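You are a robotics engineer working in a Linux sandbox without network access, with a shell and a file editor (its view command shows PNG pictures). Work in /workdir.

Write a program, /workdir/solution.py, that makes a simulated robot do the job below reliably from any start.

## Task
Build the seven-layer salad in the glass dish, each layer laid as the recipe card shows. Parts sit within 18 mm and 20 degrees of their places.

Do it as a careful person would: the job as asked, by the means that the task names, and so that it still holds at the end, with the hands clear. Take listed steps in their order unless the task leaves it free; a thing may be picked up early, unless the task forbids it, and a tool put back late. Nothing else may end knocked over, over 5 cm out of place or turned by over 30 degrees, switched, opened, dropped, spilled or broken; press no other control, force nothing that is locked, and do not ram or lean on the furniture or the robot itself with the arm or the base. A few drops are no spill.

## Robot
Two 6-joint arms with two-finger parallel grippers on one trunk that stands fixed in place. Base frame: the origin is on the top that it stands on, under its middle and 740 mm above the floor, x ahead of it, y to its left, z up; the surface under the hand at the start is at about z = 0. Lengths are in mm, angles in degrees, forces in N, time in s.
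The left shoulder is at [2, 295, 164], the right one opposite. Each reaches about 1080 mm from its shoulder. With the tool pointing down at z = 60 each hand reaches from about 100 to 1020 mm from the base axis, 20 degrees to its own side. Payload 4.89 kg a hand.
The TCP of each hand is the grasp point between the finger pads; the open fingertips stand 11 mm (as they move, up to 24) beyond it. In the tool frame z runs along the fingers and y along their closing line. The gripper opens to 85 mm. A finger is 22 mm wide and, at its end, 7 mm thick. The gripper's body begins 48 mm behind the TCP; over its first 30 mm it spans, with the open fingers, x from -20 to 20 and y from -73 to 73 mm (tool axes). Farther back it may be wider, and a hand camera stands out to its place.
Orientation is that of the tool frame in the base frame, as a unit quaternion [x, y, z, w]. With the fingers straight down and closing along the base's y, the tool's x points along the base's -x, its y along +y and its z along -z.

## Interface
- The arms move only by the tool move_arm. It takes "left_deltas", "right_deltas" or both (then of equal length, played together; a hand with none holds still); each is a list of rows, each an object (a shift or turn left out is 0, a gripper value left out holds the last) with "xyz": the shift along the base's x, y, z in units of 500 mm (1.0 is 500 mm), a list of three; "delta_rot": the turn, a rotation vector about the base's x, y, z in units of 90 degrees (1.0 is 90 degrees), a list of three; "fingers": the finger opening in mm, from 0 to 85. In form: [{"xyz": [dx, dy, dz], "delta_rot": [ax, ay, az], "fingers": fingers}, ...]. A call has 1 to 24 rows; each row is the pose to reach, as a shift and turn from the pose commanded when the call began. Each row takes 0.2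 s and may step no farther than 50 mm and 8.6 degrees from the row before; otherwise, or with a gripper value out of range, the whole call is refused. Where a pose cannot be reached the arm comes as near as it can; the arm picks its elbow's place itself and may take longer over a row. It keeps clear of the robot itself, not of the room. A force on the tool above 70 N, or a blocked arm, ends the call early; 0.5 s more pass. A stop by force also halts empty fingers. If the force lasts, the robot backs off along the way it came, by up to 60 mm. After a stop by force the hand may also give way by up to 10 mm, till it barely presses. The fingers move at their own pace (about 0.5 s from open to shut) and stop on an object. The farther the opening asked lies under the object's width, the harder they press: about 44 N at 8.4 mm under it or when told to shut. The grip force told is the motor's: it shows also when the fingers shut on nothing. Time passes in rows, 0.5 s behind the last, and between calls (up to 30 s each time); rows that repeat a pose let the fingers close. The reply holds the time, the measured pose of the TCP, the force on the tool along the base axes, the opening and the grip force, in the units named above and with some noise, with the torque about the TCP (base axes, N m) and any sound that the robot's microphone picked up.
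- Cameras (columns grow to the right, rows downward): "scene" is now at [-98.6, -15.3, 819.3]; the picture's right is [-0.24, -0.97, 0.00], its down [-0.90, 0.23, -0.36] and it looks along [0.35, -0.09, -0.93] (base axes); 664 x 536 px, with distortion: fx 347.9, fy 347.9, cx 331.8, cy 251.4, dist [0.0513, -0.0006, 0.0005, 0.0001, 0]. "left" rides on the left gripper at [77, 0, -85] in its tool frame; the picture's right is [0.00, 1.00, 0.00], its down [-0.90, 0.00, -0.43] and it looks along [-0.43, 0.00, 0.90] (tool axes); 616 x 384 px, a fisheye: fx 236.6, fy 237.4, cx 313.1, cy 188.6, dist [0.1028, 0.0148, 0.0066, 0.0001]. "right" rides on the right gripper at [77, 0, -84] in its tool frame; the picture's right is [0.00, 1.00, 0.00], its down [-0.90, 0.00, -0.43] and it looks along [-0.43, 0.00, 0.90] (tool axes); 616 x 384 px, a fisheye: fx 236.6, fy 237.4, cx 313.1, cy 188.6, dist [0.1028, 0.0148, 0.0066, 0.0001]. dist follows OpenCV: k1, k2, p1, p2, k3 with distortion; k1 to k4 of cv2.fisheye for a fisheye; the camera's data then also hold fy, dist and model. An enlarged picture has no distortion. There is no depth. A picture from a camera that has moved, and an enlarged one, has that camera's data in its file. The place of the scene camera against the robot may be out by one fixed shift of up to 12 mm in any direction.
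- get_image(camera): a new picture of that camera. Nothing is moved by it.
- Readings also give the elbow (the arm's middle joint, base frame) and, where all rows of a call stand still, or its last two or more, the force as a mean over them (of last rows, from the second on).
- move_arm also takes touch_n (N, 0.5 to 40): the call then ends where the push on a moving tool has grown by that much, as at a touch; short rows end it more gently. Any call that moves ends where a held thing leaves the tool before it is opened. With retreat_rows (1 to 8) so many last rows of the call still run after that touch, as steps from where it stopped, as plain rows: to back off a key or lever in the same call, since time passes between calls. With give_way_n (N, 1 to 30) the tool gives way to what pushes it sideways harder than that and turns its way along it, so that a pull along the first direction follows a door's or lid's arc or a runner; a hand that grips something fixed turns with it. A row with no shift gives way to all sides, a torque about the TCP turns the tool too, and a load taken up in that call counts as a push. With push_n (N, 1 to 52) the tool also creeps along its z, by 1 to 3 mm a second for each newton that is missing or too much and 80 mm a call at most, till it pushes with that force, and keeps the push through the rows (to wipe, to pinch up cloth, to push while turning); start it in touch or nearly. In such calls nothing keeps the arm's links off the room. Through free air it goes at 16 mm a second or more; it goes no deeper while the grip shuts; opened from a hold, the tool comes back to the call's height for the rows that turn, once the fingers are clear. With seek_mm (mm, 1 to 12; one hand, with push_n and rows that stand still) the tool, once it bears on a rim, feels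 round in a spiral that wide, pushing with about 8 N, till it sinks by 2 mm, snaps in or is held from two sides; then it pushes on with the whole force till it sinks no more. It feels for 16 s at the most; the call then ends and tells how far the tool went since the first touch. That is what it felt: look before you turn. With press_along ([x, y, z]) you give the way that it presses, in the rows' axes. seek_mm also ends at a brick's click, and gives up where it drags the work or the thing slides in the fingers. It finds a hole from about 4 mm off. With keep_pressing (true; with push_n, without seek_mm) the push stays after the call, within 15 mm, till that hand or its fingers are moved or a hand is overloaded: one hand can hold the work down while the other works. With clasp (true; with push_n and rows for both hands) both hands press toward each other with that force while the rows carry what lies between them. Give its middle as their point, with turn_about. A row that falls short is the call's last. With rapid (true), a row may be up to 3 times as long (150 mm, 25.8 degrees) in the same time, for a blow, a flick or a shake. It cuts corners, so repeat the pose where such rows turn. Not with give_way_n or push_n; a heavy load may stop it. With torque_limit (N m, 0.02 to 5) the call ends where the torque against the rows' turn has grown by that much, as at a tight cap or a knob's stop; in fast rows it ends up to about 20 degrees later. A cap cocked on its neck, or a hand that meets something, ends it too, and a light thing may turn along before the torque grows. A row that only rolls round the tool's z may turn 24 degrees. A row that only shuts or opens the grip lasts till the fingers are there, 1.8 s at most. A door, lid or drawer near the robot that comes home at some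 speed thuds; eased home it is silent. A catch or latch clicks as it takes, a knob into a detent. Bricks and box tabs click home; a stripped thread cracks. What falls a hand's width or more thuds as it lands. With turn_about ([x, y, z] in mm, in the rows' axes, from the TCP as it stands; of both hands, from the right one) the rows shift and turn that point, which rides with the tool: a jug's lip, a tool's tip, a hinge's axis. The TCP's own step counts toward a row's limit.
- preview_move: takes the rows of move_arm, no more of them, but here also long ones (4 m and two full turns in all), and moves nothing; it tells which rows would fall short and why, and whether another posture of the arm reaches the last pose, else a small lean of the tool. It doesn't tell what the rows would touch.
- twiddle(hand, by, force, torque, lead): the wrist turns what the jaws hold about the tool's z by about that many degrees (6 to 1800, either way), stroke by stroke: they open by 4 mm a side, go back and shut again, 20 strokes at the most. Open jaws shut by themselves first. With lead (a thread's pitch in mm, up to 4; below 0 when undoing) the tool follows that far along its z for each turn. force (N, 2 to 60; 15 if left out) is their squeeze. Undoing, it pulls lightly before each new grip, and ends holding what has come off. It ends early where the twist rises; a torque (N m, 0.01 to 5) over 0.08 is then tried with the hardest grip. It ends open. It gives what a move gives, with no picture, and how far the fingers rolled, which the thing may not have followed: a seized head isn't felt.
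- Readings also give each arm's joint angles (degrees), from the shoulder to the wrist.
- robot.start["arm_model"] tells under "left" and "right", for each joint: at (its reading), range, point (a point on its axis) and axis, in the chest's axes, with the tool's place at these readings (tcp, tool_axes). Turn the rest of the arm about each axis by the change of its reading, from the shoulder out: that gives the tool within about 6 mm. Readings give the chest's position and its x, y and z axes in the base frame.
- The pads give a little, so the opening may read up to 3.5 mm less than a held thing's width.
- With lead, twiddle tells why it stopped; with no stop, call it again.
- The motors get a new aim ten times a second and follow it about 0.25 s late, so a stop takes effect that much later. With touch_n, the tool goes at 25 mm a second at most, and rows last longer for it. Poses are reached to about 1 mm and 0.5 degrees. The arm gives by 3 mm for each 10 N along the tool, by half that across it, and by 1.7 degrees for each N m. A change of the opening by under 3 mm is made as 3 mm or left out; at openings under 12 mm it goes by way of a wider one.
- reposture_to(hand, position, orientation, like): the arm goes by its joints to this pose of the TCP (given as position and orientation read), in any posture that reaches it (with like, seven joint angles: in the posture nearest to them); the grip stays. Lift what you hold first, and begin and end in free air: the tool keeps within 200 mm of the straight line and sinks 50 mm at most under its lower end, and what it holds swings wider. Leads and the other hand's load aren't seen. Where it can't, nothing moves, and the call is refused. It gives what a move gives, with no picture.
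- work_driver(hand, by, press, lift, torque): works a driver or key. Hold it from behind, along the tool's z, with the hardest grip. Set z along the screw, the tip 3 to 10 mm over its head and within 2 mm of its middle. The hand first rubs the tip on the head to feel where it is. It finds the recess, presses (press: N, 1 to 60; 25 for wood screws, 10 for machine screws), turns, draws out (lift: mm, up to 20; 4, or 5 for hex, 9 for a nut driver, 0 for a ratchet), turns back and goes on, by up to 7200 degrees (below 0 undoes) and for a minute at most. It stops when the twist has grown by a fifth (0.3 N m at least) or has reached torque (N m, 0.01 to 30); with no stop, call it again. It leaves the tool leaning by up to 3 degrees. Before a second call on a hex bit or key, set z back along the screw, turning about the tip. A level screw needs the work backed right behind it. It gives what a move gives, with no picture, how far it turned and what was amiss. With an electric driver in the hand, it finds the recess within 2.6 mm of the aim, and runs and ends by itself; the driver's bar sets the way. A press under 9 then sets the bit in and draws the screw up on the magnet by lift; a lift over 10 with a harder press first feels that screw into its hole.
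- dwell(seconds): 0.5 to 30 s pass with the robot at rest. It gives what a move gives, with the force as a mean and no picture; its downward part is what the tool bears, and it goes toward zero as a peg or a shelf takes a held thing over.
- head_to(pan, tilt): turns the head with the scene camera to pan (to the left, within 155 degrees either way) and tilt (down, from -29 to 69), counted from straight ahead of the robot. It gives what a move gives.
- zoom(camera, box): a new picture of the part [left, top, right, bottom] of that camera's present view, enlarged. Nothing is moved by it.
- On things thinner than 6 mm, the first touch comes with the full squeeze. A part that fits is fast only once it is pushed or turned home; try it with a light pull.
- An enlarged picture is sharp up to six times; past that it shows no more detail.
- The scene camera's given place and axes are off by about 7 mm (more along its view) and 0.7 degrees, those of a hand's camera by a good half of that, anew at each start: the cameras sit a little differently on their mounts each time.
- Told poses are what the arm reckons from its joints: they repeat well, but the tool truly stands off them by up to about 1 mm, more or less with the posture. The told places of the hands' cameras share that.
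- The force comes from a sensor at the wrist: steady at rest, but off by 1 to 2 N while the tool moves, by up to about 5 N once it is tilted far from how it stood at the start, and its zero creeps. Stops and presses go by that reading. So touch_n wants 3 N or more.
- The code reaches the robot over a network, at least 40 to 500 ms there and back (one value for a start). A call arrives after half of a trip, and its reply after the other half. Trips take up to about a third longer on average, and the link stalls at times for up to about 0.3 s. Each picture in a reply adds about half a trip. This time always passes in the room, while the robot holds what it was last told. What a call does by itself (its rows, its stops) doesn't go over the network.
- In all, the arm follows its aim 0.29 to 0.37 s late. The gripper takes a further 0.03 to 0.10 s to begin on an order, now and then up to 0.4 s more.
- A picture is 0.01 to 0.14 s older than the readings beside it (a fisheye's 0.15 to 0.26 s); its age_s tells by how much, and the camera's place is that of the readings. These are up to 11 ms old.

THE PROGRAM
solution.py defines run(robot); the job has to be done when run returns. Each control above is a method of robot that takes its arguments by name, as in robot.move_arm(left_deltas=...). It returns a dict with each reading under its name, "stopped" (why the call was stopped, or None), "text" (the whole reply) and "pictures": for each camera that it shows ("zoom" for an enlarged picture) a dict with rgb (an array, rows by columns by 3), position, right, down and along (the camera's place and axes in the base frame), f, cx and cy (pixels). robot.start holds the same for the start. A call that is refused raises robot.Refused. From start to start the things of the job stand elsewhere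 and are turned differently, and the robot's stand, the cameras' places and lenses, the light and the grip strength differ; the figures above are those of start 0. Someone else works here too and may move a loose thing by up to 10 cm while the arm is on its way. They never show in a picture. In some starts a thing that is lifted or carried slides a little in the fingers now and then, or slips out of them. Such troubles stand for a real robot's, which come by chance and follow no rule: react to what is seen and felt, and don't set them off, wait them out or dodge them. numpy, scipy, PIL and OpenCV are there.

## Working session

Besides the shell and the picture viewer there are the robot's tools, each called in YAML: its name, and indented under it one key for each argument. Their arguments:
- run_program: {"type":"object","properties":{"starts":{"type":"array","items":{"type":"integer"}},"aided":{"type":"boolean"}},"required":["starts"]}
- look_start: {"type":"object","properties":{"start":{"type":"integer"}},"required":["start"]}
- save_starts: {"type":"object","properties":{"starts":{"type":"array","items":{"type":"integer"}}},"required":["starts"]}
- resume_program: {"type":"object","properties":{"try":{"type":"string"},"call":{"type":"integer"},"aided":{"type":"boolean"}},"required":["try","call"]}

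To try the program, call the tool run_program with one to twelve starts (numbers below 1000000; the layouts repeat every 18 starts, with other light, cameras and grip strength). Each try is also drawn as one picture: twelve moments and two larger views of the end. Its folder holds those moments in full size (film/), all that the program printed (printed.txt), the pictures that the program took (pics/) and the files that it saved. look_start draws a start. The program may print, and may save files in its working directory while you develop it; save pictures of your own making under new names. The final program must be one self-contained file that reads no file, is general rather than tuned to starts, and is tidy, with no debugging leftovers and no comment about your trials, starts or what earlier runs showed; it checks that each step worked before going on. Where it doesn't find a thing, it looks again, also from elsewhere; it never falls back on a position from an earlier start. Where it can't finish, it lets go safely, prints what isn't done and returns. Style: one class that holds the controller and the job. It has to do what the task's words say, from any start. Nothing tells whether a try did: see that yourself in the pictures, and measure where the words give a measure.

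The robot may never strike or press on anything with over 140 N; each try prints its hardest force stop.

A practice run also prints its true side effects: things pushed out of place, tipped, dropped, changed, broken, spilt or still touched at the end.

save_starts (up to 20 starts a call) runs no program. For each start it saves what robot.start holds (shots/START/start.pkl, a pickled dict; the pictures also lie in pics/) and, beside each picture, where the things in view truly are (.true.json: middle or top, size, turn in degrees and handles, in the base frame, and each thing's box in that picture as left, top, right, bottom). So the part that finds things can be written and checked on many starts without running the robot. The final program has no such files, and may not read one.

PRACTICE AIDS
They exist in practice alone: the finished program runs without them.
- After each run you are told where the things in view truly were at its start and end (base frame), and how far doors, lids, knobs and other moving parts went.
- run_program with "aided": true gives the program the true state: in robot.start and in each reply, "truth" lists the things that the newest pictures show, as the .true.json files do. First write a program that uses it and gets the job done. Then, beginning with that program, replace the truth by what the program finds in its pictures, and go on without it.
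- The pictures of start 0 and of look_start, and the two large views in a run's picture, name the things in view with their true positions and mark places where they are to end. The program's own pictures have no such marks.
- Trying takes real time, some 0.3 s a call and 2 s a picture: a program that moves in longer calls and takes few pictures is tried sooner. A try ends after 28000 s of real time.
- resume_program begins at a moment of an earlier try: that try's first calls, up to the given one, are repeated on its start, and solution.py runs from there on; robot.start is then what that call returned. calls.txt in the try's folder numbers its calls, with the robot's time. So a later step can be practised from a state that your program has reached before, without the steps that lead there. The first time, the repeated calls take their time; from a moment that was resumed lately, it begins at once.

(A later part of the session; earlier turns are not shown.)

```bash
cd /workdir; cat src/10_head.py; cat src/20_vision.py
```

```text
"""Builds the seven-layer salad in the glass dish, as the recipe card shows it.

A pose is (x, y, z, yaw, pitch, roll) in mm and degrees. A piece's x axis is its
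long way. A hand's frame has z against the fingers, y along their closing line
and the camera on its -x side, so that a pose with no turn points straight down.
"""
from functools import cache
from itertools import product
from types import SimpleNamespace as Record

import cv2
import numpy as np
from scipy.optimize import least_squares
from scipy.spatial import ConvexHull
from scipy.spatial.transform import Rotation


# ------------------------------------------------------------------ geometry

def at(x=0.0, y=0.0, z=0.0, yaw=0.0, pitch=0.0, roll=0.0):
    return np.array([x, y, z, yaw, pitch, roll], float)


def frame(pose):
    """The 4 x 4 matrix of a pose."""
    matrix = np.eye(4)
    matrix[:3, :3] = Rotation.from_euler("ZYX", pose[3:], degrees=True).as_matrix()
    matrix[:3, 3] = pose[:3]
    return matrix


def pose_of(matrix):
    return np.r_[matrix[:3, 3], Rotation.from_matrix(matrix[:3, :3]).as_euler("ZYX", degrees=True)]


def carry(matrix, points):
    return np.asarray(points, float) @ matrix[:3, :3].T + matrix[:3, 3]


def compose(*poses):
    """Each pose taken in the frame of the one before."""
    return pose_of(np.linalg.multi_dot([np.eye(4), *map(frame, poses)]))


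def inverse(pose):
    return pose_of(np.linalg.inv(frame(pose)))


def wrap(angle, period=360):
    return (angle + period / 2) % period - period / 2


def tilt_of(pose):
    return np.degrees(np.arccos(np.clip(frame(pose)[2, 2], -1, 1)))


def apart(one, other):
    """The distance between two poses or points, seen from above."""
    return np.hypot(one[0] - other[0], one[1] - other[1])


def path_through(way, step, turn):
    """Poses from the first of `way` through the others, at most `step` mm and `turn` degrees apart."""
    path = []
    for start, end in zip(way, way[1:]):
        yaw, pitch, roll = np.abs(end - start)[3:]
        count = np.ceil(max(np.linalg.norm((end - start)[:3]) / step, np.hypot(yaw + roll, pitch) / turn) - 0.02)
        path += list(np.linspace(start, end, int(count) + 1)[1:])
    return path or [way[-1]]


def turns_along(start, path):
    """The rotation vectors from the start to each pose; they run on past a half turn."""
    turns, last = [], np.array([0.0, 0.0, 0.0, 1.0])
    for pose in path:
        quaternion = Rotation.from_matrix(frame(pose)[:3, :3] @ frame(start)[:3, :3].T).as_quat()
        last = quaternion * np.copysign(1, quaternion @ last)
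        sine = np.linalg.norm(last[:3]) + 1e-12
        turns.append(last[:3] / sine * 2 * np.degrees(np.arctan2(sine, last[3])))
    return turns


def round_about(corners, marks):
    """The points at the shares `marks` of the way round a polygon."""
    ring = np.vstack([corners, corners[:1]]).astype(float)
    run = np.r_[0, np.cumsum(np.linalg.norm(np.diff(ring, axis=0), axis=1))]
    return np.c_[tuple(np.interp(marks * run[-1], run, column) for column in ring.T)]


def rounded(length, width, radius):
    """The corner points of a rectangle with rounded corners."""
    turns = np.radians([quarter * 90 + step * 15 for quarter in range(4) for step in range(7)])
    corners = np.repeat([[1, 1], [-1, 1], [-1, -1], [1, -1]], 7, axis=0)
    return corners * [length / 2 - radius, width / 2 - radius] + radius * np.c_[np.cos(turns), np.sin(turns)]


def mirrored(quarter):
    """A whole outline from its first quarter."""
    half = np.vstack([quarter, np.array(quarter)[::-1] * [-1, 1]])
    return np.vstack([half, -half])


# ------------------------------------------------------- things and the recipe

def make_kind(name, corners, height, period, tilts, edges, cue, step, hue=(-9, 9), yellow=(-9, 9)):
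    """Describes a kind of thing.

    corners: its outline from above, anticlockwise. period: the turn after which it looks the
    same (0 if round). tilts: how far its pitch and roll are likely to vary. edges: the heights
    over its middle of the edge that a camera sees on its far and on its near side. cue: the mix
    of redness, blueness and brightness that is higher on it than beside it, by `step` at a clear
    edge. hue, yellow: the ranges of its colour, against that of the table.
    """
    before, outline, after = (round_about(corners, (np.arange(96) + share) / 96) for share in (0.25, 0.5, 0.75))
    normals = (after - before)[:, ::-1] * [1, -1] / np.linalg.norm(after - before, axis=1, keepdims=True)
    length, width = np.ptp(corners, axis=0)
    radius = ((length + width) / 2 - np.abs(corners).sum(axis=1).max()) / (2 - np.sqrt(2))
    face = np.vstack([np.c_[outline * share, np.full(96, edges[0])] for share in (0.25, 0.5, 0.75)])
    return Record(name=name, outline=outline, normals=normals, face=face, length=length, width=width, height=height,
                  radius=min(radius, width / 2), period=period, slack=at(20, 20, 10, 20 if period else 0, *tilts),
                  edges=edges, cue=np.float32(cue), step=step, hue=hue, yellow=yellow)


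FLORET = [(30, -4), (29.8, 1.5), (27, 6), (27, 12.5), (23, 18), (17.5, 21), (12, 25.3), (5, 27.4), (-2, 26),
          (-12.5, 25.8), (-17.8, 21.3), (-19.5, 18), (-27.5, 12.5), (-29, 6), (-28.2, 1), (-30, -4),
          (-29.3, -9.5), (-23, -15), (-21.3, -20.8), (-17.5, -23), (-7.8, -19.3), (-7, -27), (6.4, -27.2),
          (7.2, -19.3), (17, -22.7), (22.5, -20), (25, -12.5)]
SLAB = mirrored([(72.2, 0), (70.3, 5), (70.2, 13), (64.5, 21.5), (60, 24.8), (51, 27), (33, 28.6), (0, 28)])
POD = [(x, y + 1.2 - 3 * (x / 35) ** 2) for x, y in mirrored([(35, 0), (33, 3), (28, 5.6), (18, 7.1), (0, 7.5)])]

LETTUCE = make_kind("lettuce", SLAB, 20, period=180, tilts=(8, 8), edges=(10, -7.5),
                    cue=(-2, -1, 0), step=0.25, hue=(-0.42, -0.03), yellow=(0.1, 1.6))
CAULIFLOWER = make_kind("cauliflower", FLORET, 12, period=360, tilts=(8, 8), edges=(6, 6),
                        cue=(0.5, 0, 1), step=0.2, hue=(-0.2, 0.08), yellow=(-0.3, 0.8))
SHADED_CAULIFLOWER = make_kind("shaded cauliflower", FLORET, 12, period=360, tilts=(8, 8), edges=(6, -6),
                               cue=(1, 0.17, 0), step=0.06)
ONION = make_kind("onion", rounded(57, 57, 28.5), 9, period=0, tilts=(8, 8), edges=(4, -0.5),
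                  cue=(1, 0.17, 0), step=0.2, hue=(0.03, 0.6), yellow=(-0.45, 0.28))
CELERY = make_kind("celery", rounded(132, 20.5, 1), 12, period=180, tilts=(5, 0), edges=(0, -4),
                   cue=(-2, -1, 0), step=0.25, hue=(-0.42, -0.12), yellow=(0.28, 1.6))
PEA = make_kind("pea pod", POD, 11, period=360, tilts=(5, 0), edges=(0, 0),
                cue=(-1, -0.1, 0), step=0.15, hue=(-1.2, -0.37), yellow=(0.3, 2.4))
CHEDDAR = make_kind("cheddar", rounded(120, 56, 1), 8, period=180, tilts=(8, 8), edges=(4, -4),
                    cue=(1.5, -1, 0), step=0.4, hue=(-0.03, 0.35), yellow=(0.3, 2.4))
BACON = make_kind("bacon", rounded(124, 20.5, 1), 8, period=180, tilts=(5, 8), edges=(0, 0),
                  cue=(1, 0.17, 0), step=0.25, hue=(0.24, 1.3), yellow=(-0.1, 1.3))
DISH = make_kind("dish", rounded(182, 112, 19), 80, period=180, tilts=(0, 0), edges=(40, 40),
                 cue=(-2, 0, -1), step=0.1)
BOARD = make_kind("board", rounded(280, 230, 12), 12, period=180, tilts=(0, 0), edges=(6, 6),
                  cue=(-1, -0.17, 0), step=0.08, hue=(-0.3, -0.1), yellow=(-0.1, 0.4))
CARD = make_kind("card", rounded(305, 420, 1), 2, period=360, tilts=(2, 0), edges=(0, 0),
                 cue=(0, 0, 1), step=0.25, hue=(-0.12, 0.08), yellow=(-0.2, 0.4))

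# The layers from the bottom up, with the poses of their pieces in the dish's frame.
RECIPE = [(LETTUCE, [at(z=-24)]),
          (CAULIFLOWER, [at(x=-36, z=-8), at(x=36, z=-8)]),
          (ONION, [at(x=-36, z=2.5), at(x=36, z=2.5)]),
          (CELERY, [at(y=-18, z=13), at(y=18, z=13)]),
          (PEA, [at(x=x, z=24.5, yaw=90) for x in (-42, 42, 0)]),
          (CHEDDAR, [at(z=34)]),
          (BACON, [at(y=-18, z=42), at(y=18, z=42)])]


def squeeze_for(kind):
    """How far under a piece's width the fingers are sent, and the least force that shows a hold."""
    return (5.7, 0.8) if kind is CHEDDAR else (4, 2) if kind is BACON else (6.5, 2.5)  # both break in a firm grip


def turn_off(kind, pose, slot):
    """How far a piece is turned from its slot; a pod does for its slot with either end ahead."""
    return wrap(pose[3] - slot[3], 180 if kind is PEA else kind.period) if kind.period else 0


def without(things, *others):
    return [thing for thing in things if not any(thing is other for other in others)]


def shell(kind, pose, margin=0.0):
    """Points round a thing's top and bottom face, `margin` mm outside of it."""
    ring = kind.outline + margin * kind.normals
    return carry(frame(pose), np.vstack([np.c_[ring, np.full(96, side * kind.height / 2)] for side in (1, -1)]))


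def distance(thing, points, wider=0):
    """How far the points lie outside of a thing, taken `wider` by some mm, or of the room under it."""
    def outside(one, other):
        return np.hypot(one.clip(0), other.clip(0)) + np.maximum(one, other).clip(max=0)

    kind, local = thing.kind, carry(np.linalg.inv(frame(thing.pose)), points)
    side = outside(*(np.abs(local[:, :2]) - [kind.length / 2, kind.width / 2] + kind.radius).T) - kind.radius
    top = local[:, 2] - kind.height / 2
    if kind is DISH:
        side -= 0.08 * top.clip(max=0)
        return np.minimum(outside(np.abs(side + 2.5) - 2.5 - wider, top), outside(side, top + 74))
    return outside(side - wider, top) - (15 if kind is CARD else 0)


def floor_under(points, things):
    """The height of the table, or of what lies on it, under each point."""
    heights = np.zeros(len(points))
    for thing in things:
        matrix = frame(thing.pose)
        lid, normal = carry(matrix, (0, 0, -34 if thing.kind is DISH else thing.kind.height / 2)), matrix[:3, 2]
        top = lid[2] - (points[:, :2] - lid[:2]) @ normal[:2] / normal[2]
        heights = np.maximum(heights, top * (distance(thing, np.c_[points[:, :2], top - 0.5]) < 0))
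    return heights


def dropped(kind, pose, things):
    """Where a piece comes to lie if it falls flat from `pose`."""
    flat = pose * (1, 1, 0, 1, 0, 0)
    return flat + at(z=np.percentile(floor_under(carry(frame(flat), kind.face), things), 70) + kind.height / 2)


def rests(kind, pose, things):
    """The poses in which a piece can rest about there, flat or leaning on an edge."""
    own = np.vstack([kind.outline * share for share in np.linspace(0.05, 0.98, 16)])
    under = carry(frame(pose), np.c_[own, np.full(len(own), -kind.height / 2)])
    floor = np.c_[under[:, :2] - pose[:2], floor_under(under, things)]
    facets = ConvexHull(np.vstack([floor, (0, 0, -99)]), qhull_options="QJ").equations
    facets = facets[facets[:, 2] > 0.7]
    planes = -facets[:, [0, 1, 3]] / facets[:, 2:3]
    weights = [(0, 0, 1), (3, 0, 1), (-3, 0, 1), (0, 3, 1), (0, -3, 1)]  # where its weight may bear
    for slope_x, slope_y, height in np.unique(planes[(planes @ np.transpose(weights)).argmin(axis=0)].round(2), axis=0):
        x, y, z = frame(at(yaw=-pose[3]))[:3, :3] @ (-slope_x, -slope_y, 1)
        stretch = np.linalg.norm((x, y, z))
        tilts = np.degrees([np.arctan(x), -np.arcsin(y / stretch)])
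        yield at(*pose[:2], height + stretch * kind.height / 2, pose[3], *tilts)


def clearance(points, things, wider=0):
    """How near the points come to the table or to one of the things, 30 mm at the most."""
    low, high = points.min(axis=0) - 30, points.max(axis=0) + 30
    near = [thing for thing in things if np.linalg.norm(thing.pose[:3] - thing.pose[:3].clip(low, high))
            < np.hypot(thing.kind.length, thing.kind.width) / 2 + thing.kind.height / 2]
    return min([30, points[:, 2].min()] + [distance(thing, points, wider).min() for thing in near])


# ----------------------------------------------------------------- the robot

SIDES = {"left": 1, "right": -1}
TOOL_AXES = np.diag([-1.0, 1.0, -1.0])  # the tool's axes in the hand's frame
CAMERA = np.array([-77.0, 0.0, 85.0])  # the camera's place in the hand's frame


def finger_reach(opening):
    """How far the fingertips stand beyond the TCP: they swing down as they close."""
    return np.sqrt(57.5 ** 2 - (opening / 2 - 5.5) ** 2) - 33


@cache
def hand_parts(opening):
    """Points on the fingers' parts and the palm, then on the camera and the wrist, in the hand's frame."""
    def prism(back, front, corners, count):
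        ring = np.vstack([corners, round_about(corners, np.arange(count) / count)])
        return np.vstack([np.c_[np.full(len(ring), x), ring] for x in np.linspace(back, front, 4)])

    tip = np.array([opening / 2, -finger_reach(opening)])
    finger = [prism(-11, 11, tip + [(0, 0), (7.5, 0), (7.5, 38), (0, 38)], 14),
              prism(-14, 14, tip + [(2, 38), (7, 19), (12, 24), (13, 37), (30, 49), (30, 57), (2, 52)], 18),
              prism(-20, 20, np.array([tip + (2, 44), tip + (31, 54), (63 + opening / 14, 62 + opening / 4), (13, 82)]), 24)]
    box = np.array([(-1, 0), (1, 0), (1, 1), (-1, 1)])
    return [*finger, *(part * [1, -1, 1] for part in finger), prism(-30, 30, box * (43, 75) + (0, 57), 24),
            prism(-110, -40, box * (28, 55) + (0, 66), 20), prism(-48, 48, box * (48, 170) + (0, 130), 16)]


def hand_points(opening):
    return np.vstack(hand_parts(round(opening)))


def from_base(hand, point):
    """The way from an arm's base axis to a point, seen from above."""
    return point[..., :2] - [60, 420 * SIDES[hand]]


def off_bases(points):
    """How near the points come to the axis of either arm's base."""
    return min(np.linalg.norm(from_base(hand, points), axis=-1).min() for hand in SIDES)


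def heading(hand, pose):
    """The hand's yaw at which its last joint stands in the middle of its range."""
    x, y = from_base(hand, carry(frame(pose), (0, 0, 242)))
    return np.degrees(np.arctan2(y, x) + SIDES[hand] * np.arcsin(133 / max(np.hypot(x, y), 140)))


def unwound(hand, pose):
    """The same pose with the yaw that the last joint allows."""
    middle = heading(hand, pose)
    return np.r_[pose[:3], middle + wrap(pose[3] - middle), pose[4:]]


def may_reach(hand, pose):
    """A rough test that spares the robot poses that are plainly out of reach."""
    wrist = carry(frame(pose), (0, 0, 242))
    out = np.linalg.norm(from_base(hand, wrist))
    return (245 < out and np.hypot(out - 110, wrist[2] - 164) < 808 and off_bases(wrist) > 140
            and abs(wrap(pose[3] - heading(hand, pose))) < 168 and tilt_of(pose) < 55)


def detour(hand, start, goal):
    """The poses to go by where the straight way would bring the wrist too near an arm's base."""
    way = path_through([unwound(hand, start), unwound(hand, goal)], 40, 20)
    if all(may_reach(hand, pose) for pose in way[:-1]):
        return []
    return [unwound(hand, np.r_[400, pose[1], 230, pose[3:]]) for pose in (start, goal)]


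# -------------------------------------------------------------------- vision

SEEN = 0.35  # the share of its outline that must show for a thing to count as seen


def tones(rgb):
    """Redness, blueness and brightness as logarithms, so that shade only adds to them."""
    red, green, blue = np.log(rgb.astype(np.float32) + 6).transpose(2, 0, 1)
    return np.dstack([red - green, blue - green, green])


def view_of(picture):
    """A picture as tones, with its camera's place and lens, and a mask of what it shows clearly."""
    place = np.eye(4)
    place[:3, :3] = Rotation.from_matrix(np.c_[picture["right"], picture["down"], picture["along"]]).as_matrix()
    place[:3, 3] = picture["position"]
    return Record(tones=tones(picture["rgb"]), clear=np.ones(picture["rgb"].shape[:2], np.float32), place=place,
                  focal=np.array([picture["f"], picture.get("fy", picture["f"])]),
                  centre=np.array([picture["cx"], picture["cy"]]), fisheye=picture.get("model") == "fisheye",
                  bends=picture.get("dist", np.zeros(4)))


def project(view, points, place=None):
    """The pixels of the points, and how many pixels a millimetre takes there."""
    place = view.place if place is None else place
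    seen = (np.asarray(points, float) - place[:3, 3]) @ place[:3, :3]
    across, depth = np.linalg.norm(seen[..., :2], axis=-1) + 1e-9, np.maximum(seen[..., 2], 1.0)
    if view.fisheye:
        ray, bends, depth = np.arctan2(across, seen[..., 2]), view.bends, np.hypot(across, depth)
    else:
        ray, bends = np.minimum(across / depth, 3), view.bends[:2]
    radius = ray * np.polyval(np.r_[bends[::-1], 1], ray ** 2)
    return seen[..., :2] * (radius / across)[..., None] * view.focal + view.centre, view.focal[0] / depth


def sample(image, pixels, outside=None):
    pixels = np.float32(pixels)
    border = cv2.BORDER_REPLICATE if outside is None else cv2.BORDER_CONSTANT
    return cv2.remap(image, pixels[..., 0], pixels[..., 1], cv2.INTER_LINEAR, None, border, outside or 0)


def in_sight(view, pixels):
    return sample(view.clear, pixels[None], 0)[0] > 0.99


def copied(view):
    """The same view with a mask of its own."""
    return Record(**{**vars(view), "clear": view.clear.copy()})


def hide(view, points):
    """Marks what lies behind the hull of the points as out of sight."""
    hull = cv2.convexHull(np.int32(project(view, points)[0].clip(-9000, 9000)))
    cv2.fillConvexPoly(view.clear, hull, 0)


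def merge(views, scale=1.2):
    """Joins views from one point, the later over the earlier, into one that looks straight down."""
    place = np.array([[0, -1, 0, 0], [-1, 0, 0, 0], [0, 0, -1, 0], [0, 0, 0, 1]], float)
    place[:3, 3] = views[0].place[:3, 3]
    ahead, aside = np.arange(1150, -200, -1 / scale), np.arange(750, -750, -1 / scale)
    ground = np.dstack([*np.meshgrid(ahead, aside, indexing="ij"), np.zeros((len(ahead), len(aside)))])
    merged = np.zeros(ground.shape, np.float32)
    for view in views:
        pixels = project(view, ground)[0]
        share = sample(cv2.blur(view.clear, (41, 41), borderType=cv2.BORDER_CONSTANT) * 2 - 1, pixels, 0).clip(0, 1)
        merged += share[..., None] * (sample(view.tones, pixels) - merged)
    return Record(tones=merged, clear=np.ones(ground.shape[:2], np.float32), place=place,
                  focal=np.full(2, scale * place[2, 3]), fisheye=False, bends=np.zeros(4),
                  centre=scale * np.array([aside[0] - place[1, 3], ahead[0] - place[0, 3]]))


def silhouette(kind, pose, view):
    """The points of a thing's edge that the camera sees, in the thing's own frame."""
    eye = carry(np.linalg.inv(frame(pose)), view.place[:3, 3])
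    facing = ((eye[:2] - kind.outline) * kind.normals).sum(axis=1) > 0
    return np.c_[kind.outline, np.where(facing, kind.edges[1], kind.edges[0])]


def find_edges(kind, pose, view, reach):
    """Looks up to `reach` mm to both sides of the expected outline for the real edge."""
    points, matrix = silhouette(kind, pose, view), frame(pose)
    pixels, scales = project(view, carry(matrix, points))
    sideways = np.c_[kind.normals[:, ::-1] * [-1, 1], np.zeros(len(points))]
    along = project(view, carry(matrix, points + sideways))[0] - pixels
    along /= np.linalg.norm(along, axis=1, keepdims=True) + 1e-9
    out = along[:, ::-1] * [-1, 1]
    scale = np.median(scales)
    blur = max(1.3, 0.55 * scale)
    offsets = np.arange(-int(2 * reach * scale + 6 * blur), int(2 * reach * scale + 6 * blur) + 1) / 2
    cue = view.tones @ kind.cue
    spread = min(3.0, kind.length / 50) * scale
    lines = pixels[:, None] + offsets[:, None] * out[:, None]
    profile = np.mean([sample(cue, lines + shift * spread * along[:, None]) for shift in np.linspace(-1, 1, 5)], 0)
    taps = np.arange(-int(6 * blur), int(6 * blur) + 1) / 2
    kernel = -taps * np.exp(-0.5 * (taps / blur) ** 2)
    steps = cv2.filter2D(profile, -1, kernel[None] / kernel.clip(0).sum()) / kind.step
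    merit = np.sqrt(steps.clip(0)) * np.exp(-0.5 * (offsets / (reach * scale)) ** 2)
    peaks = (steps >= np.roll(steps, 1, 1)) & (steps >= np.roll(steps, -1, 1)) & (np.abs(offsets) <= reach * scale)
    best = (merit * peaks).argmax(axis=1)
    rows = np.arange(len(points))
    shown = in_sight(view, pixels)
    weight = steps[rows, best].clip(0, 1) * peaks[rows, best] * shown
    return Record(points=points, out=out, found=lines[rows, best], weight=weight, shown=shown,
                  miss=np.abs(offsets[best]) / scale, scale=scale)


def fit(kind, pose, views, slack, reaches=(5, 3, 2), mount_slack=(0,) * 6):
    """Fits a thing's pose to its edges in the views, near `pose` by the `slack` of each value.

    With a mount_slack it also finds how the camera sits off its told place, and corrects the views.
    """
    slack = np.r_[slack, mount_slack].astype(float)
    free, start = slack > 0, np.r_[pose, np.zeros(6)]
    state, told = start.copy(), [view.place for view in views]

    def misfit(values, edges):
        state[free] = values
        matrix, mount = frame(state[:6]), frame(state[6:])
        misses = [(values - start[free]) / slack[free]]
        for view, place, edge in zip(views, told, edges):
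            pixels = project(view, carry(matrix, edge.points), place @ mount)[0]
            miss = ((pixels - edge.found) * edge.out).sum(axis=1) / edge.scale
            misses.append(edge.weight * miss / (1 + (miss / (0.2 * reach + 0.4)) ** 2) ** 0.35)
        return np.concatenate(misses)

    for reach in reaches:
        edges = [find_edges(kind, state[:6], view, reach) for view in views]
        state[free] = least_squares(misfit, state[free], args=(edges,), max_nfev=15).x
        for view, place in zip(views, told):
            view.place = place @ frame(state[6:])
    return state[:6].copy()


def coloured(kind, shades):
    """Where the tones are those of the kind."""
    hue, yellow = shades[..., 0] + 0.17 * shades[..., 1], -shades[..., 1]
    return (kind.hue[0] < hue) & (hue < kind.hue[1]) & (kind.yellow[0] < yellow) & (yellow < kind.yellow[1])


def shows_colour(kind, pose, view):
    """Whether a thing's face has its colour there; the brightest part may be washed out and is left out."""
    pixels = project(view, carry(frame(pose), kind.face))[0]
    shades = sample(view.tones, pixels[None])[0][in_sight(view, pixels)]
    return len(shades) >= 20 and coloured(kind, np.median(shades[shades[:, 2] <= np.percentile(shades[:, 2], 65)], axis=0))


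def edge_share(kind, pose, view, band=1.5, part=slice(None)):
    """How much of the outline, or of a part of it, shows as an edge: from 0 to 1."""
    edge = find_edges(kind, pose, view, 3)
    on_edge, shown = (edge.weight * np.exp(-(edge.miss / max(band, band / edge.scale)) ** 4))[part], edge.shown[part]
    return float(on_edge.sum() / max(shown.sum(), 0.6 * len(shown)))


def support(kind, pose, view, band=1.5):
    """How well a view bears out a thing at that pose: its edges count, if the colour is right."""
    return edge_share(kind, pose, view, band) if shows_colour(kind, pose, view) else 0.0


def search(kind, view, pose, radius, cell, swing, count):
    """Slides and turns the outline round `pose` on a grid; gives the likeliest poses."""
    size = np.hypot(kind.length, kind.width) / 2
    half = min(swing, kind.period / 2)
    turns = np.linspace(-half, half, 2 * int(np.ceil(half / np.degrees(2 * cell / size))) + 1)
    inner, margin = int(radius / cell), int(size / cell) + 4
    axis = np.arange(-inner - margin, inner + margin + 1) * cell
    grid = np.dstack(np.meshgrid(axis + pose[0], axis + pose[1], indexing="ij"))
    smooth = cv2.GaussianBlur(view.tones, (0, 0), max(0.7, 0.45 * cell * project(view, pose[:3])[1]))

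    @cache
    def plan_at(level):
        pixels = project(view, np.dstack([grid, np.full(grid.shape[:2], level)]))[0]
        return sample(smooth, pixels), sample(view.clear, pixels, 0)

    @cache
    def edge_map(level, heading):
        shades, clear = plan_at(level)
        slope_x, slope_y = np.gradient(shades @ kind.cue * 2 / kind.step)
        cos, sin = np.float32([np.cos(heading * np.pi / 12), np.sin(heading * np.pi / 12)])
        falling = -(slope_x * cos + slope_y * sin) - np.abs(slope_y * cos - slope_x * sin)
        falling = np.sqrt(falling.clip(0, 1.5)) * clear
        return 0.3 * falling + 0.7 * cv2.dilate(falling, np.ones((3, 3)))

    def under(image, point):
        row, column = np.rint((point[:2] - pose[:2]) / cell).astype(int) + margin
        return image[row:row + 2 * inner + 1, column:column + 2 * inner + 1]

    shades, clear = plan_at(pose[2] + kind.edges[0])
    colour = coloured(kind, cv2.GaussianBlur(shades, (0, 0), 2 / cell)) * clear
    best, best_turn = np.zeros((2, 2 * inner + 1, 2 * inner + 1), np.float32)
    for turn in turns:
        turned = pose + at(yaw=turn)
        normals = kind.normals @ frame(turned)[:2, :2].T
        headings = np.rint(np.arctan2(normals[:, 1], normals[:, 0]) * 12 / np.pi).astype(int) % 24
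        score = sum(under(edge_map(round(point[2] / 3) * 3, heading), point) for point, heading
                    in zip(carry(frame(turned), silhouette(kind, turned, view)), headings)) / len(headings)
        face = carry(frame(turned), kind.face[::9])
        score *= np.minimum(1, sum(under(colour, point) for point in face) / (0.6 * len(face)))
        best_turn[score > best] = turn
        best = np.maximum(best, score)
    poses = []
    while len(poses) < count and best.max() > 0.2:
        row, column = np.unravel_index(best.argmax(), best.shape)
        poses.append(pose + at((row - inner) * cell, (column - inner) * cell, yaw=best_turn[row, column]))
        taken = (carry(frame(poses[-1]), kind.face)[:, :2] - pose[:2]) / cell + inner
        cv2.fillConvexPoly(best, cv2.convexHull(np.int32(np.rint(taken[:, ::-1]))), 0)
    return poses


def detect(kind, view, guess, radius, count=1, swing=180):
    """Up to `count` things of a kind round the guess, the clearest first."""
    cell = np.clip(radius / 50, 1.5, 2.5) * (2 if kind.width > 200 else 1)
    poses = [fit(kind, pose, [view], kind.slack, (3 * cell, 2.5 * cell, 4, 2.5))
             for pose in search(kind, view, guess, radius, cell, swing, count + 3)]
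    view, found = copied(view), []
    while poses and len(found) < count:
        scores = [support(kind, pose, view) for pose in poses]
        if max(scores) < SEEN:
            break
        found.append(Record(kind=kind, pose=poses.pop(np.argmax(scores)), score=max(scores)))
        hide(view, shell(kind, found[-1].pose, 3))
    return found
```

```bash
cd /workdir; sed -n 1,350p src/30_job.py
```

```text
# ------------------------------------------------------------------- the job

class SaladMaker:
    """One arm works while the other is swung back. A step that fails raises RuntimeError."""

    def __init__(self, robot):
        self.robot = robot
        self.readings = dict(robot.start)
        self.hand = None  # the hand that is out over the table
        self.whites = {}  # the tones of the table in each camera
        self.mounts = {}  # how each hand camera sits off its told place
        self.scene_shift = at()  # what the scene camera's places lack
        self.dish = Record(kind=DISH, pose=at(280, 0, 40, -45))  # the middle of the search, till it is found
        self.dish_lost = True
        self.card = None
        self.boards, self.loose = [], []
        self.laid = []  # the pieces that are in their places, in the dish's frame
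        self.held = None  # the grip on the piece between the fingers, its pose in the hand's frame
        self.unchecked = None  # the piece that has left the fingers and has not been looked for yet
        self.searches = 0  # how many there have been since a piece was last taken

    # ---- moving

    def pose(self):
        turn = Rotation.from_quat(self.readings[f"{self.hand}_orientation"]).as_matrix() @ TOOL_AXES
        angles = Rotation.from_matrix(turn).as_euler("ZYX", degrees=True)
        return unwound(self.hand, np.r_[self.readings[f"{self.hand}_position"], angles])

    def opening(self):
        return self.readings[f"{self.hand}_width"]

    def rows(self, path, **more):
        """The poses of a path as the rows of a call for the working hand."""
        now = self.pose()
        return {f"{self.hand}_deltas": [
            {"xyz": ((pose - now)[:3] / 500).tolist(), "delta_rot": (turn / 90).tolist(), **more}
            for pose, turn in zip(path, turns_along(now, path))]}

    def move(self, *way, step=45, feel=False, **more):
        """Moves through the poses. With `feel` it ends at a touch, and tells whether it met none."""
        path = path_through([self.pose(), *(unwound(self.hand, pose) for pose in way)], step, 8.2)
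        path.append(path[-1])
        guard = {"touch_n": 4} if feel else {}
        for part in (path[first:first + 21] for first in range(0, len(path), 21)):
            self.readings.update(self.robot.move_arm(**self.rows(part, **more), **guard))
            self.check_load()
            if self.readings["stopped"]:
                if feel:
                    return False
                raise RuntimeError(self.readings["stopped"])
            if np.linalg.norm((self.pose() - part[-1])[:3]) > 8:
                raise RuntimeError(f"the {self.hand} arm fell short")
        return True

    def set_fingers(self, opening):
        rows = self.rows([self.pose()] * 2, fingers=float(np.clip(opening, 0, 85)))
        self.readings.update(self.robot.move_arm(**rows))

    def holds(self, kind):
        """Whether the fingers press on something; a low reading is taken a second time."""
        force, least = f"{self.hand}_finger_force", squeeze_for(kind)[1]
        if self.readings[force] < least:
            self.readings[force] = self.robot.dwell(seconds=0.5)[force]
        return self.readings[force] >= least

    def check_load(self):
        if self.held and not self.holds(self.held.kind):
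            raise RuntimeError(f"the {self.give_up_load().kind.name} slipped out")

    def give_up_load(self):
        """Takes the held piece to lie under the hand from now on."""
        piece = self.held.piece
        piece.pose = dropped(piece.kind, compose(self.pose(), self.held.pose), without(self.obstacles(), self.card))
        self.loose.append(piece)
        self.held, self.unchecked = None, piece
        return piece

    def obstacles(self, but=None):
        laid = [Record(kind=piece.kind, pose=compose(self.dish.pose, piece.pose)) for piece in self.laid]
        return without([self.dish, self.card, *self.boards, *self.loose, *laid], None, but)

    def reaches(self, *way):
        """Asks the robot whether the arm can go through these poses."""
        path = path_through([self.pose(), *(unwound(self.hand, pose) for pose in way)], 500, 60)
        return "every row is in reach" in self.robot.preview_move(**self.rows(path[:24]))["text"]

    def route(self, goal, *beyond):
        """A free way to the goal that the arm can go and then go on from, or None."""
        start, goal, things = self.pose(), unwound(self.hand, goal), self.obstacles()
        points = hand_points(self.opening())
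        if self.held:
            points = np.vstack([points, shell(self.held.kind, self.held.pose)])
        needed = min(15, *(clearance(carry(frame(pose), points), things) - 2 for pose in (start, goal)))
        over_start, over_goal = (pose + at(z=max(0, 150 - pose[2])) for pose in (start, goal))
        hub = (280, 0, 230)
        for way in ([goal], [over_start, *detour(self.hand, over_start, over_goal), over_goal, goal],
                    [over_start, np.r_[hub, start[3:]], np.r_[hub, goal[3:]], over_goal, goal]):
            if all(clearance(carry(frame(pose), points), things) >= needed
                   for pose in path_through([start, *way], 20, 10)) and self.reaches(*way, *beyond):
                return way
        return None

    def travel(self, goal, **more):
        way = self.route(goal)
        if way is None:
            raise RuntimeError(f"the {self.hand} hand has no free way")
        self.move(*way, **more)

    def way_back(self):
        """The poses from the table's front to behind the arm's base."""
        side = SIDES[self.hand]
        return [at(x, y * side, 300, yaw * side) for x, y, yaw in ((200, 170, -45), (0, 160, -85), (-420, 260, -145))]

    def park(self):
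        """Swings the working arm back, out of the other's way and the scene camera's view."""
        if self.hand:
            gate, *behind = self.way_back()
            self.move(*(self.route(gate) or [self.pose() + at(z=100), gate]), *behind)
            self.hand = None

    def use(self, hand):
        if hand != self.hand:
            self.park()
            self.hand = hand
            self.move(*self.way_back()[1::-1], fingers=85.0)

    def clear_table(self):
        """Takes both hands from where they start to behind their bases."""
        for hand, side in SIDES.items():
            self.hand = hand
            self.move(self.pose() + at(z=max(0, 330 - self.pose()[2])), at(380, 280 * side, 330, -15 * side))
        for hand in SIDES:
            self.hand = hand
            self.move(*self.way_back())
        self.hand = None

    # ---- seeing

    def balance(self, camera, views):
        """Takes the table's colour out of the views; it is measured the first time."""
        if camera not in self.whites:
            ground = np.array(list(product(range(0, 600, 10), range(-500, 500, 10), [0])))
            for thing in self.obstacles():
                ground = ground[distance(thing, ground) > 25]
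            seen = [(view, project(view, ground)[0]) for view in views]
            shades = np.vstack([sample(view.tones, pixels[None])[0][in_sight(view, pixels)] for view, pixels in seen])
            lit = shades[shades[:, 2] >= np.percentile(shades[:, 2], 60)]
            self.whites[camera] = np.median(lit, axis=0) * np.float32([1, 1, 0])
        for view in views:
            view.tones -= self.whites[camera]

    def picture(self):
        """The working hand's view, less what its own fingers hide."""
        view = view_of(self.robot.get_image(camera=self.hand)["pictures"][self.hand])
        view.place = view.place @ self.mounts.get(self.hand, np.eye(4))
        for part in hand_parts(round(self.opening()))[:-2]:
            hide(view, carry(frame(self.pose()), part))
        return view

    def look(self):
        view = self.picture()
        self.balance(self.hand, [view])
        return view

    def survey(self):
        """Finds everything that is not laid yet in enlarged pictures of the scene camera."""
        self.park()
        views = [view_of(self.robot.get_image(camera="scene")["pictures"]["scene"])]
        for spot in product((100, 370), (-350, 0, 350), [0]):
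            middle, scale = project(views[0], spot)
            box = (middle + np.outer([-200, 200], [scale, scale])).clip(0, views[0].clear.shape[::-1])
            views.append(view_of(self.robot.zoom(camera="scene", box=box.astype(int).ravel().tolist())["pictures"]["zoom"]))
        view = merge(views)
        self.balance("scene", [view])

        def find(kind, guess, radius, count=1, swing=180):
            things, eye = detect(kind, view, guess, radius, count, swing), view.place[:3, 3]
            for thing in things:
                hide(view if kind is not BOARD else beside_boards, shell(kind, thing.pose, 3))
                thing.pose[:3] += (thing.pose[:3] - eye) * (guess[2] - thing.pose[2]) / (thing.pose[2] - eye[2])
                thing.pose += self.scene_shift
            return things

        self.card, = find(CARD, at(560, 0, 133, pitch=-60), 250, swing=25) or [self.card]
        whole, beside_boards = view, copied(view)
        self.boards = find(BOARD, at(250, 0, 6), 560, count=2)
        view = beside_boards
        for dish in find(DISH, at(280, 0, 40), 320):
            self.dish.pose, self.dish_lost = self.same_way(dish.pose), False
            hide(whole, shell(DISH, self.dish.pose - self.scene_shift, -6))
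        view = whole
        strays = [piece for piece in self.loose if self.in_dish(piece)]
        known, self.loose = self.loose, list(strays)
        for kind, slots in RECIPE:
            count = len(slots) - sum(piece.kind is kind for piece in self.laid + strays)
            for piece in find(kind, at(250, 0, 9 + kind.height / 2), 640, count) if count > 0 else []:
                piece.setbacks = next((old.setbacks for old in known if old.kind is kind and apart(old.pose, piece.pose) < 30), [])
                self.loose.append(piece)

    def sweep(self, kind):
        """Goes over the table with the hands' cameras till the dish or a piece of the kind shows."""
        for hand, side in SIDES.items():
            self.use(hand)
            for x, y in ((120, 100), (400, 120), (400, 420), (300, 640)):
                if not self.stand(at(x + out, y * side, 270, yaw) for out in (0, 60) for yaw in (0, -45 * side)):
                    continue
                view, piece = self.look(), Record(kind=kind, pose=at(x, y * side, 9 + kind.height / 2), setbacks=[])
                if kind is DISH:
                    for dish in detect(DISH, self.beside_boards(view), at(x, y * side, 40), 260):
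                        if dish.score > 0.55 and abs(dish.pose[2] - 40) < 12:
                            self.dish.pose, self.dish_lost = self.same_way(dish.pose), False
                            return
                elif self.refine(piece, [view], 260) and not self.in_dish(piece):
                    self.loose.append(piece)
                    return

    def search_for(self, kind):
        """Searches with the scene camera and with the hands' cameras by turns."""
        self.searches += 1
        if self.searches % 2:
            self.survey()
        else:
            self.sweep(kind)

    def same_way(self, pose):
        """A pose of the dish, upright on the table and with the same end ahead as it was known."""
        known = self.dish.pose[3]
        return at(*pose[:2], DISH.height / 2, known + wrap(pose[3] - known, 180))

    def in_dish(self, piece):
        x, y, _ = np.abs(carry(np.linalg.inv(frame(self.dish.pose)), piece.pose[:3]))
        return x < DISH.length / 2 and y < DISH.width / 2

    def stand(self, poses):
        """Goes to the first of the poses that is free and in reach; tells whether there was one."""
        points, things = hand_points(self.opening()), self.obstacles()
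        free = (pose for pose in poses
                if may_reach(self.hand, pose) and clearance(carry(frame(pose), points), things) > 18)
        refused = []
        for pose in free:
            if all(np.linalg.norm(pose - other) > 45 for other in refused):
                way = self.route(pose)
                if way:
                    return self.move(*way)
                refused.append(pose)
                if len(refused) > 9:
                    break
        return False

    def look_at(self, thing, aside=0, height=135):
        """A view of the whole thing from above, the camera about `aside` along the thing's y."""
        spots = np.array(list(product(range(-125, 126, 25), range(-125, 126, 25), (height, height + 45))), float)
        outline = shell(thing.kind, at(z=thing.pose[2]))[:96:4]
        options = []
        for turn in range(0, 360, 45):
            axes = frame(at(yaw=turn))[:3, :3]
            eyes = spots + axes @ CAMERA
            ahead, across, down = ((outline - eyes[:, None]) @ axes * (1, 1, -1)).transpose(2, 0, 1)
            lost = ((ahead < -0.25 * down) | (ahead > 0.78 * down) | (np.abs(across) > down)).mean(axis=1)
            swing = abs(unwound(self.hand, at(*thing.pose[:2], height, thing.pose[3] + turn))[3] - self.pose()[3])
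            costs = (900 * lost + 2 * np.abs(eyes[:, 1] - aside) + 150 * np.abs((ahead / down).mean(axis=1) - 0.27)
                     + spots[:, 2] + swing / 3 + 40 * (turn % 180 > 0))
            options += [(cost, *spot, turn) for cost, spot, share in zip(costs, spots, lost) if share < 0.3]
        ground = thing.pose * (1, 1, 0, 1, 0, 0)
        if not self.stand(compose(ground, at(*option[1:])) for option in sorted(options)):
            raise RuntimeError(f"the {self.hand} hand cannot get a view of the {thing.kind.name}")
        return self.look()

    def calibrate(self):
        """Finds the dish and the true place of the hand's camera from views on four sides."""
        side, views = SIDES[self.hand], []
        for yaw, pitch, roll in ((45, 0, 0), (-15, 15, 0), (-75, 0, 15), (-135, -15, 0)):
            aim = at(*self.dish.pose[:2], 60, yaw * side, pitch, roll)
            if self.stand(compose(aim + at(yaw=turn), at(x=15, z=rise)) for rise in (120, 170) for turn in (0, 20, -20)):
                views.append(self.picture())
        if len(views) < 3:
            raise RuntimeError(f"the {self.hand} hand cannot get round the dish")
        self.balance(self.hand, views)
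        found = [self.same_way(dish.pose) for view in views for dish in detect(DISH, view, self.dish.pose, 130, 1, 40)]
        told, pose = views[0].place, np.median(found or [self.dish.pose], axis=0)
        pose = fit(DISH, pose, views, at(20, 20, yaw=10), (8, 5, 3, 2, 1.5), at(4, 4, 4, 0.5, 0.5, 0.5))
        if np.median([support(DISH, pose, view) for view in views]) < 0.5:
            self.dish_lost = True
            raise RuntimeError("the dish is not where it was seen")
        if not self.mounts and apart(pose, self.dish.pose) < 50:
            self.scene_shift = at(*(pose - self.dish.pose)[:2])
            for thing in self.obstacles():
                thing.pose = thing.pose + self.scene_shift
        self.mounts[self.hand] = np.linalg.inv(told) @ views[0].place
        self.dish.pose = pose

    def beside_boards(self, view):
        """The view without the boards, whose corners look much like the dish's."""
        view = copied(view)
        for board in self.boards:
            hide(view, shell(BOARD, board.pose, 5))
        return view

    def track_dish(self, view):
        """Brings the dish's pose up to date; tells whether the view shows it clearly."""
        slack = at(20, 20, yaw=10)
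        pose = fit(DISH, self.dish.pose, [view], slack, (4, 3, 2))
        options = [(support(DISH, pose, view), pose)]
        if options[0][0] < 0.75:
            view = self.beside_boards(view)
            poses = [fit(DISH, pose, [view], slack) for pose in search(DISH, view, self.dish.pose, 120, 2.5, 45, 3)]
            options += [(support(DISH, pose, view), pose) for pose in poses]
        score, pose = max(options, key=lambda option: option[0])
        if score >= 0.63:
            self.dish.pose = pose
        return score >= 0.63

    def find_dish(self, turned):
        """A view of the dish's rim, from aside if a wide piece hides it; the hand is turned as in `turned`."""
        spots = [(0, 105), (0, 155), (80, 120), (-80, 120), (0, 205), (100, 220), (-100, 220), (0, 255)]
        wide = self.held and self.held.kind.length > 100 and self.held.kind.width > 50
        for aside, rise in spots[2 if wide else 0:]:
            known = self.dish.pose
            aim = compose(np.r_[known[:2], 80, turned[3:]], at(37, aside, rise))
            view = self.look() if self.stand([aim]) else self.look_at(self.dish, aside, rise + 85)
            if self.held:
                self.track_held(view)
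            if self.track_dish(view) and apart(known, self.dish.pose) < 15:
                return view
        self.dish_lost = True
        raise RuntimeError("the dish is not where it was seen")

    def track_held(self, view):
        """Brings the pose of the held piece up to date, and hides it in the view."""
        kind = SHADED_CAULIFLOWER if self.held.kind is CAULIFLOWER else self.held.kind
        hand, own, known = frame(self.pose()), copied(view), self.held.pose
        own.place = np.linalg.inv(hand) @ view.place
        slack, ends = at(8, 1, yaw=10 * (kind is SHADED_CAULIFLOWER)), np.abs(kind.normals[:, 0]) > 0.7

        def merit(pose, band=1.5):
            shown = edge_share(kind, pose, own, band) + edge_share(kind, pose, own, band, ends)
            return shown / 2 - 0.01 * apart(pose, known)

        best = max((fit(kind, known + at(x=shift), [own], slack, (7, 4, 2.5)) for shift in (0, -8, 8)), key=merit)
        if merit(best) > max(0.5, merit(known, 2.5) + 0.12):
            self.held.pose = best
        hide(view, carry(hand, shell(kind, self.held.pose, 3.5)))

    def masked(self, view, piece):
        """The view without the things that could be taken for the piece."""
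        view = copied(view)
        for thing in without(self.obstacles(but=piece), self.dish, *self.boards):
            below = thing.kind is not piece.kind and self.in_dish(thing) and self.in_dish(piece)
```

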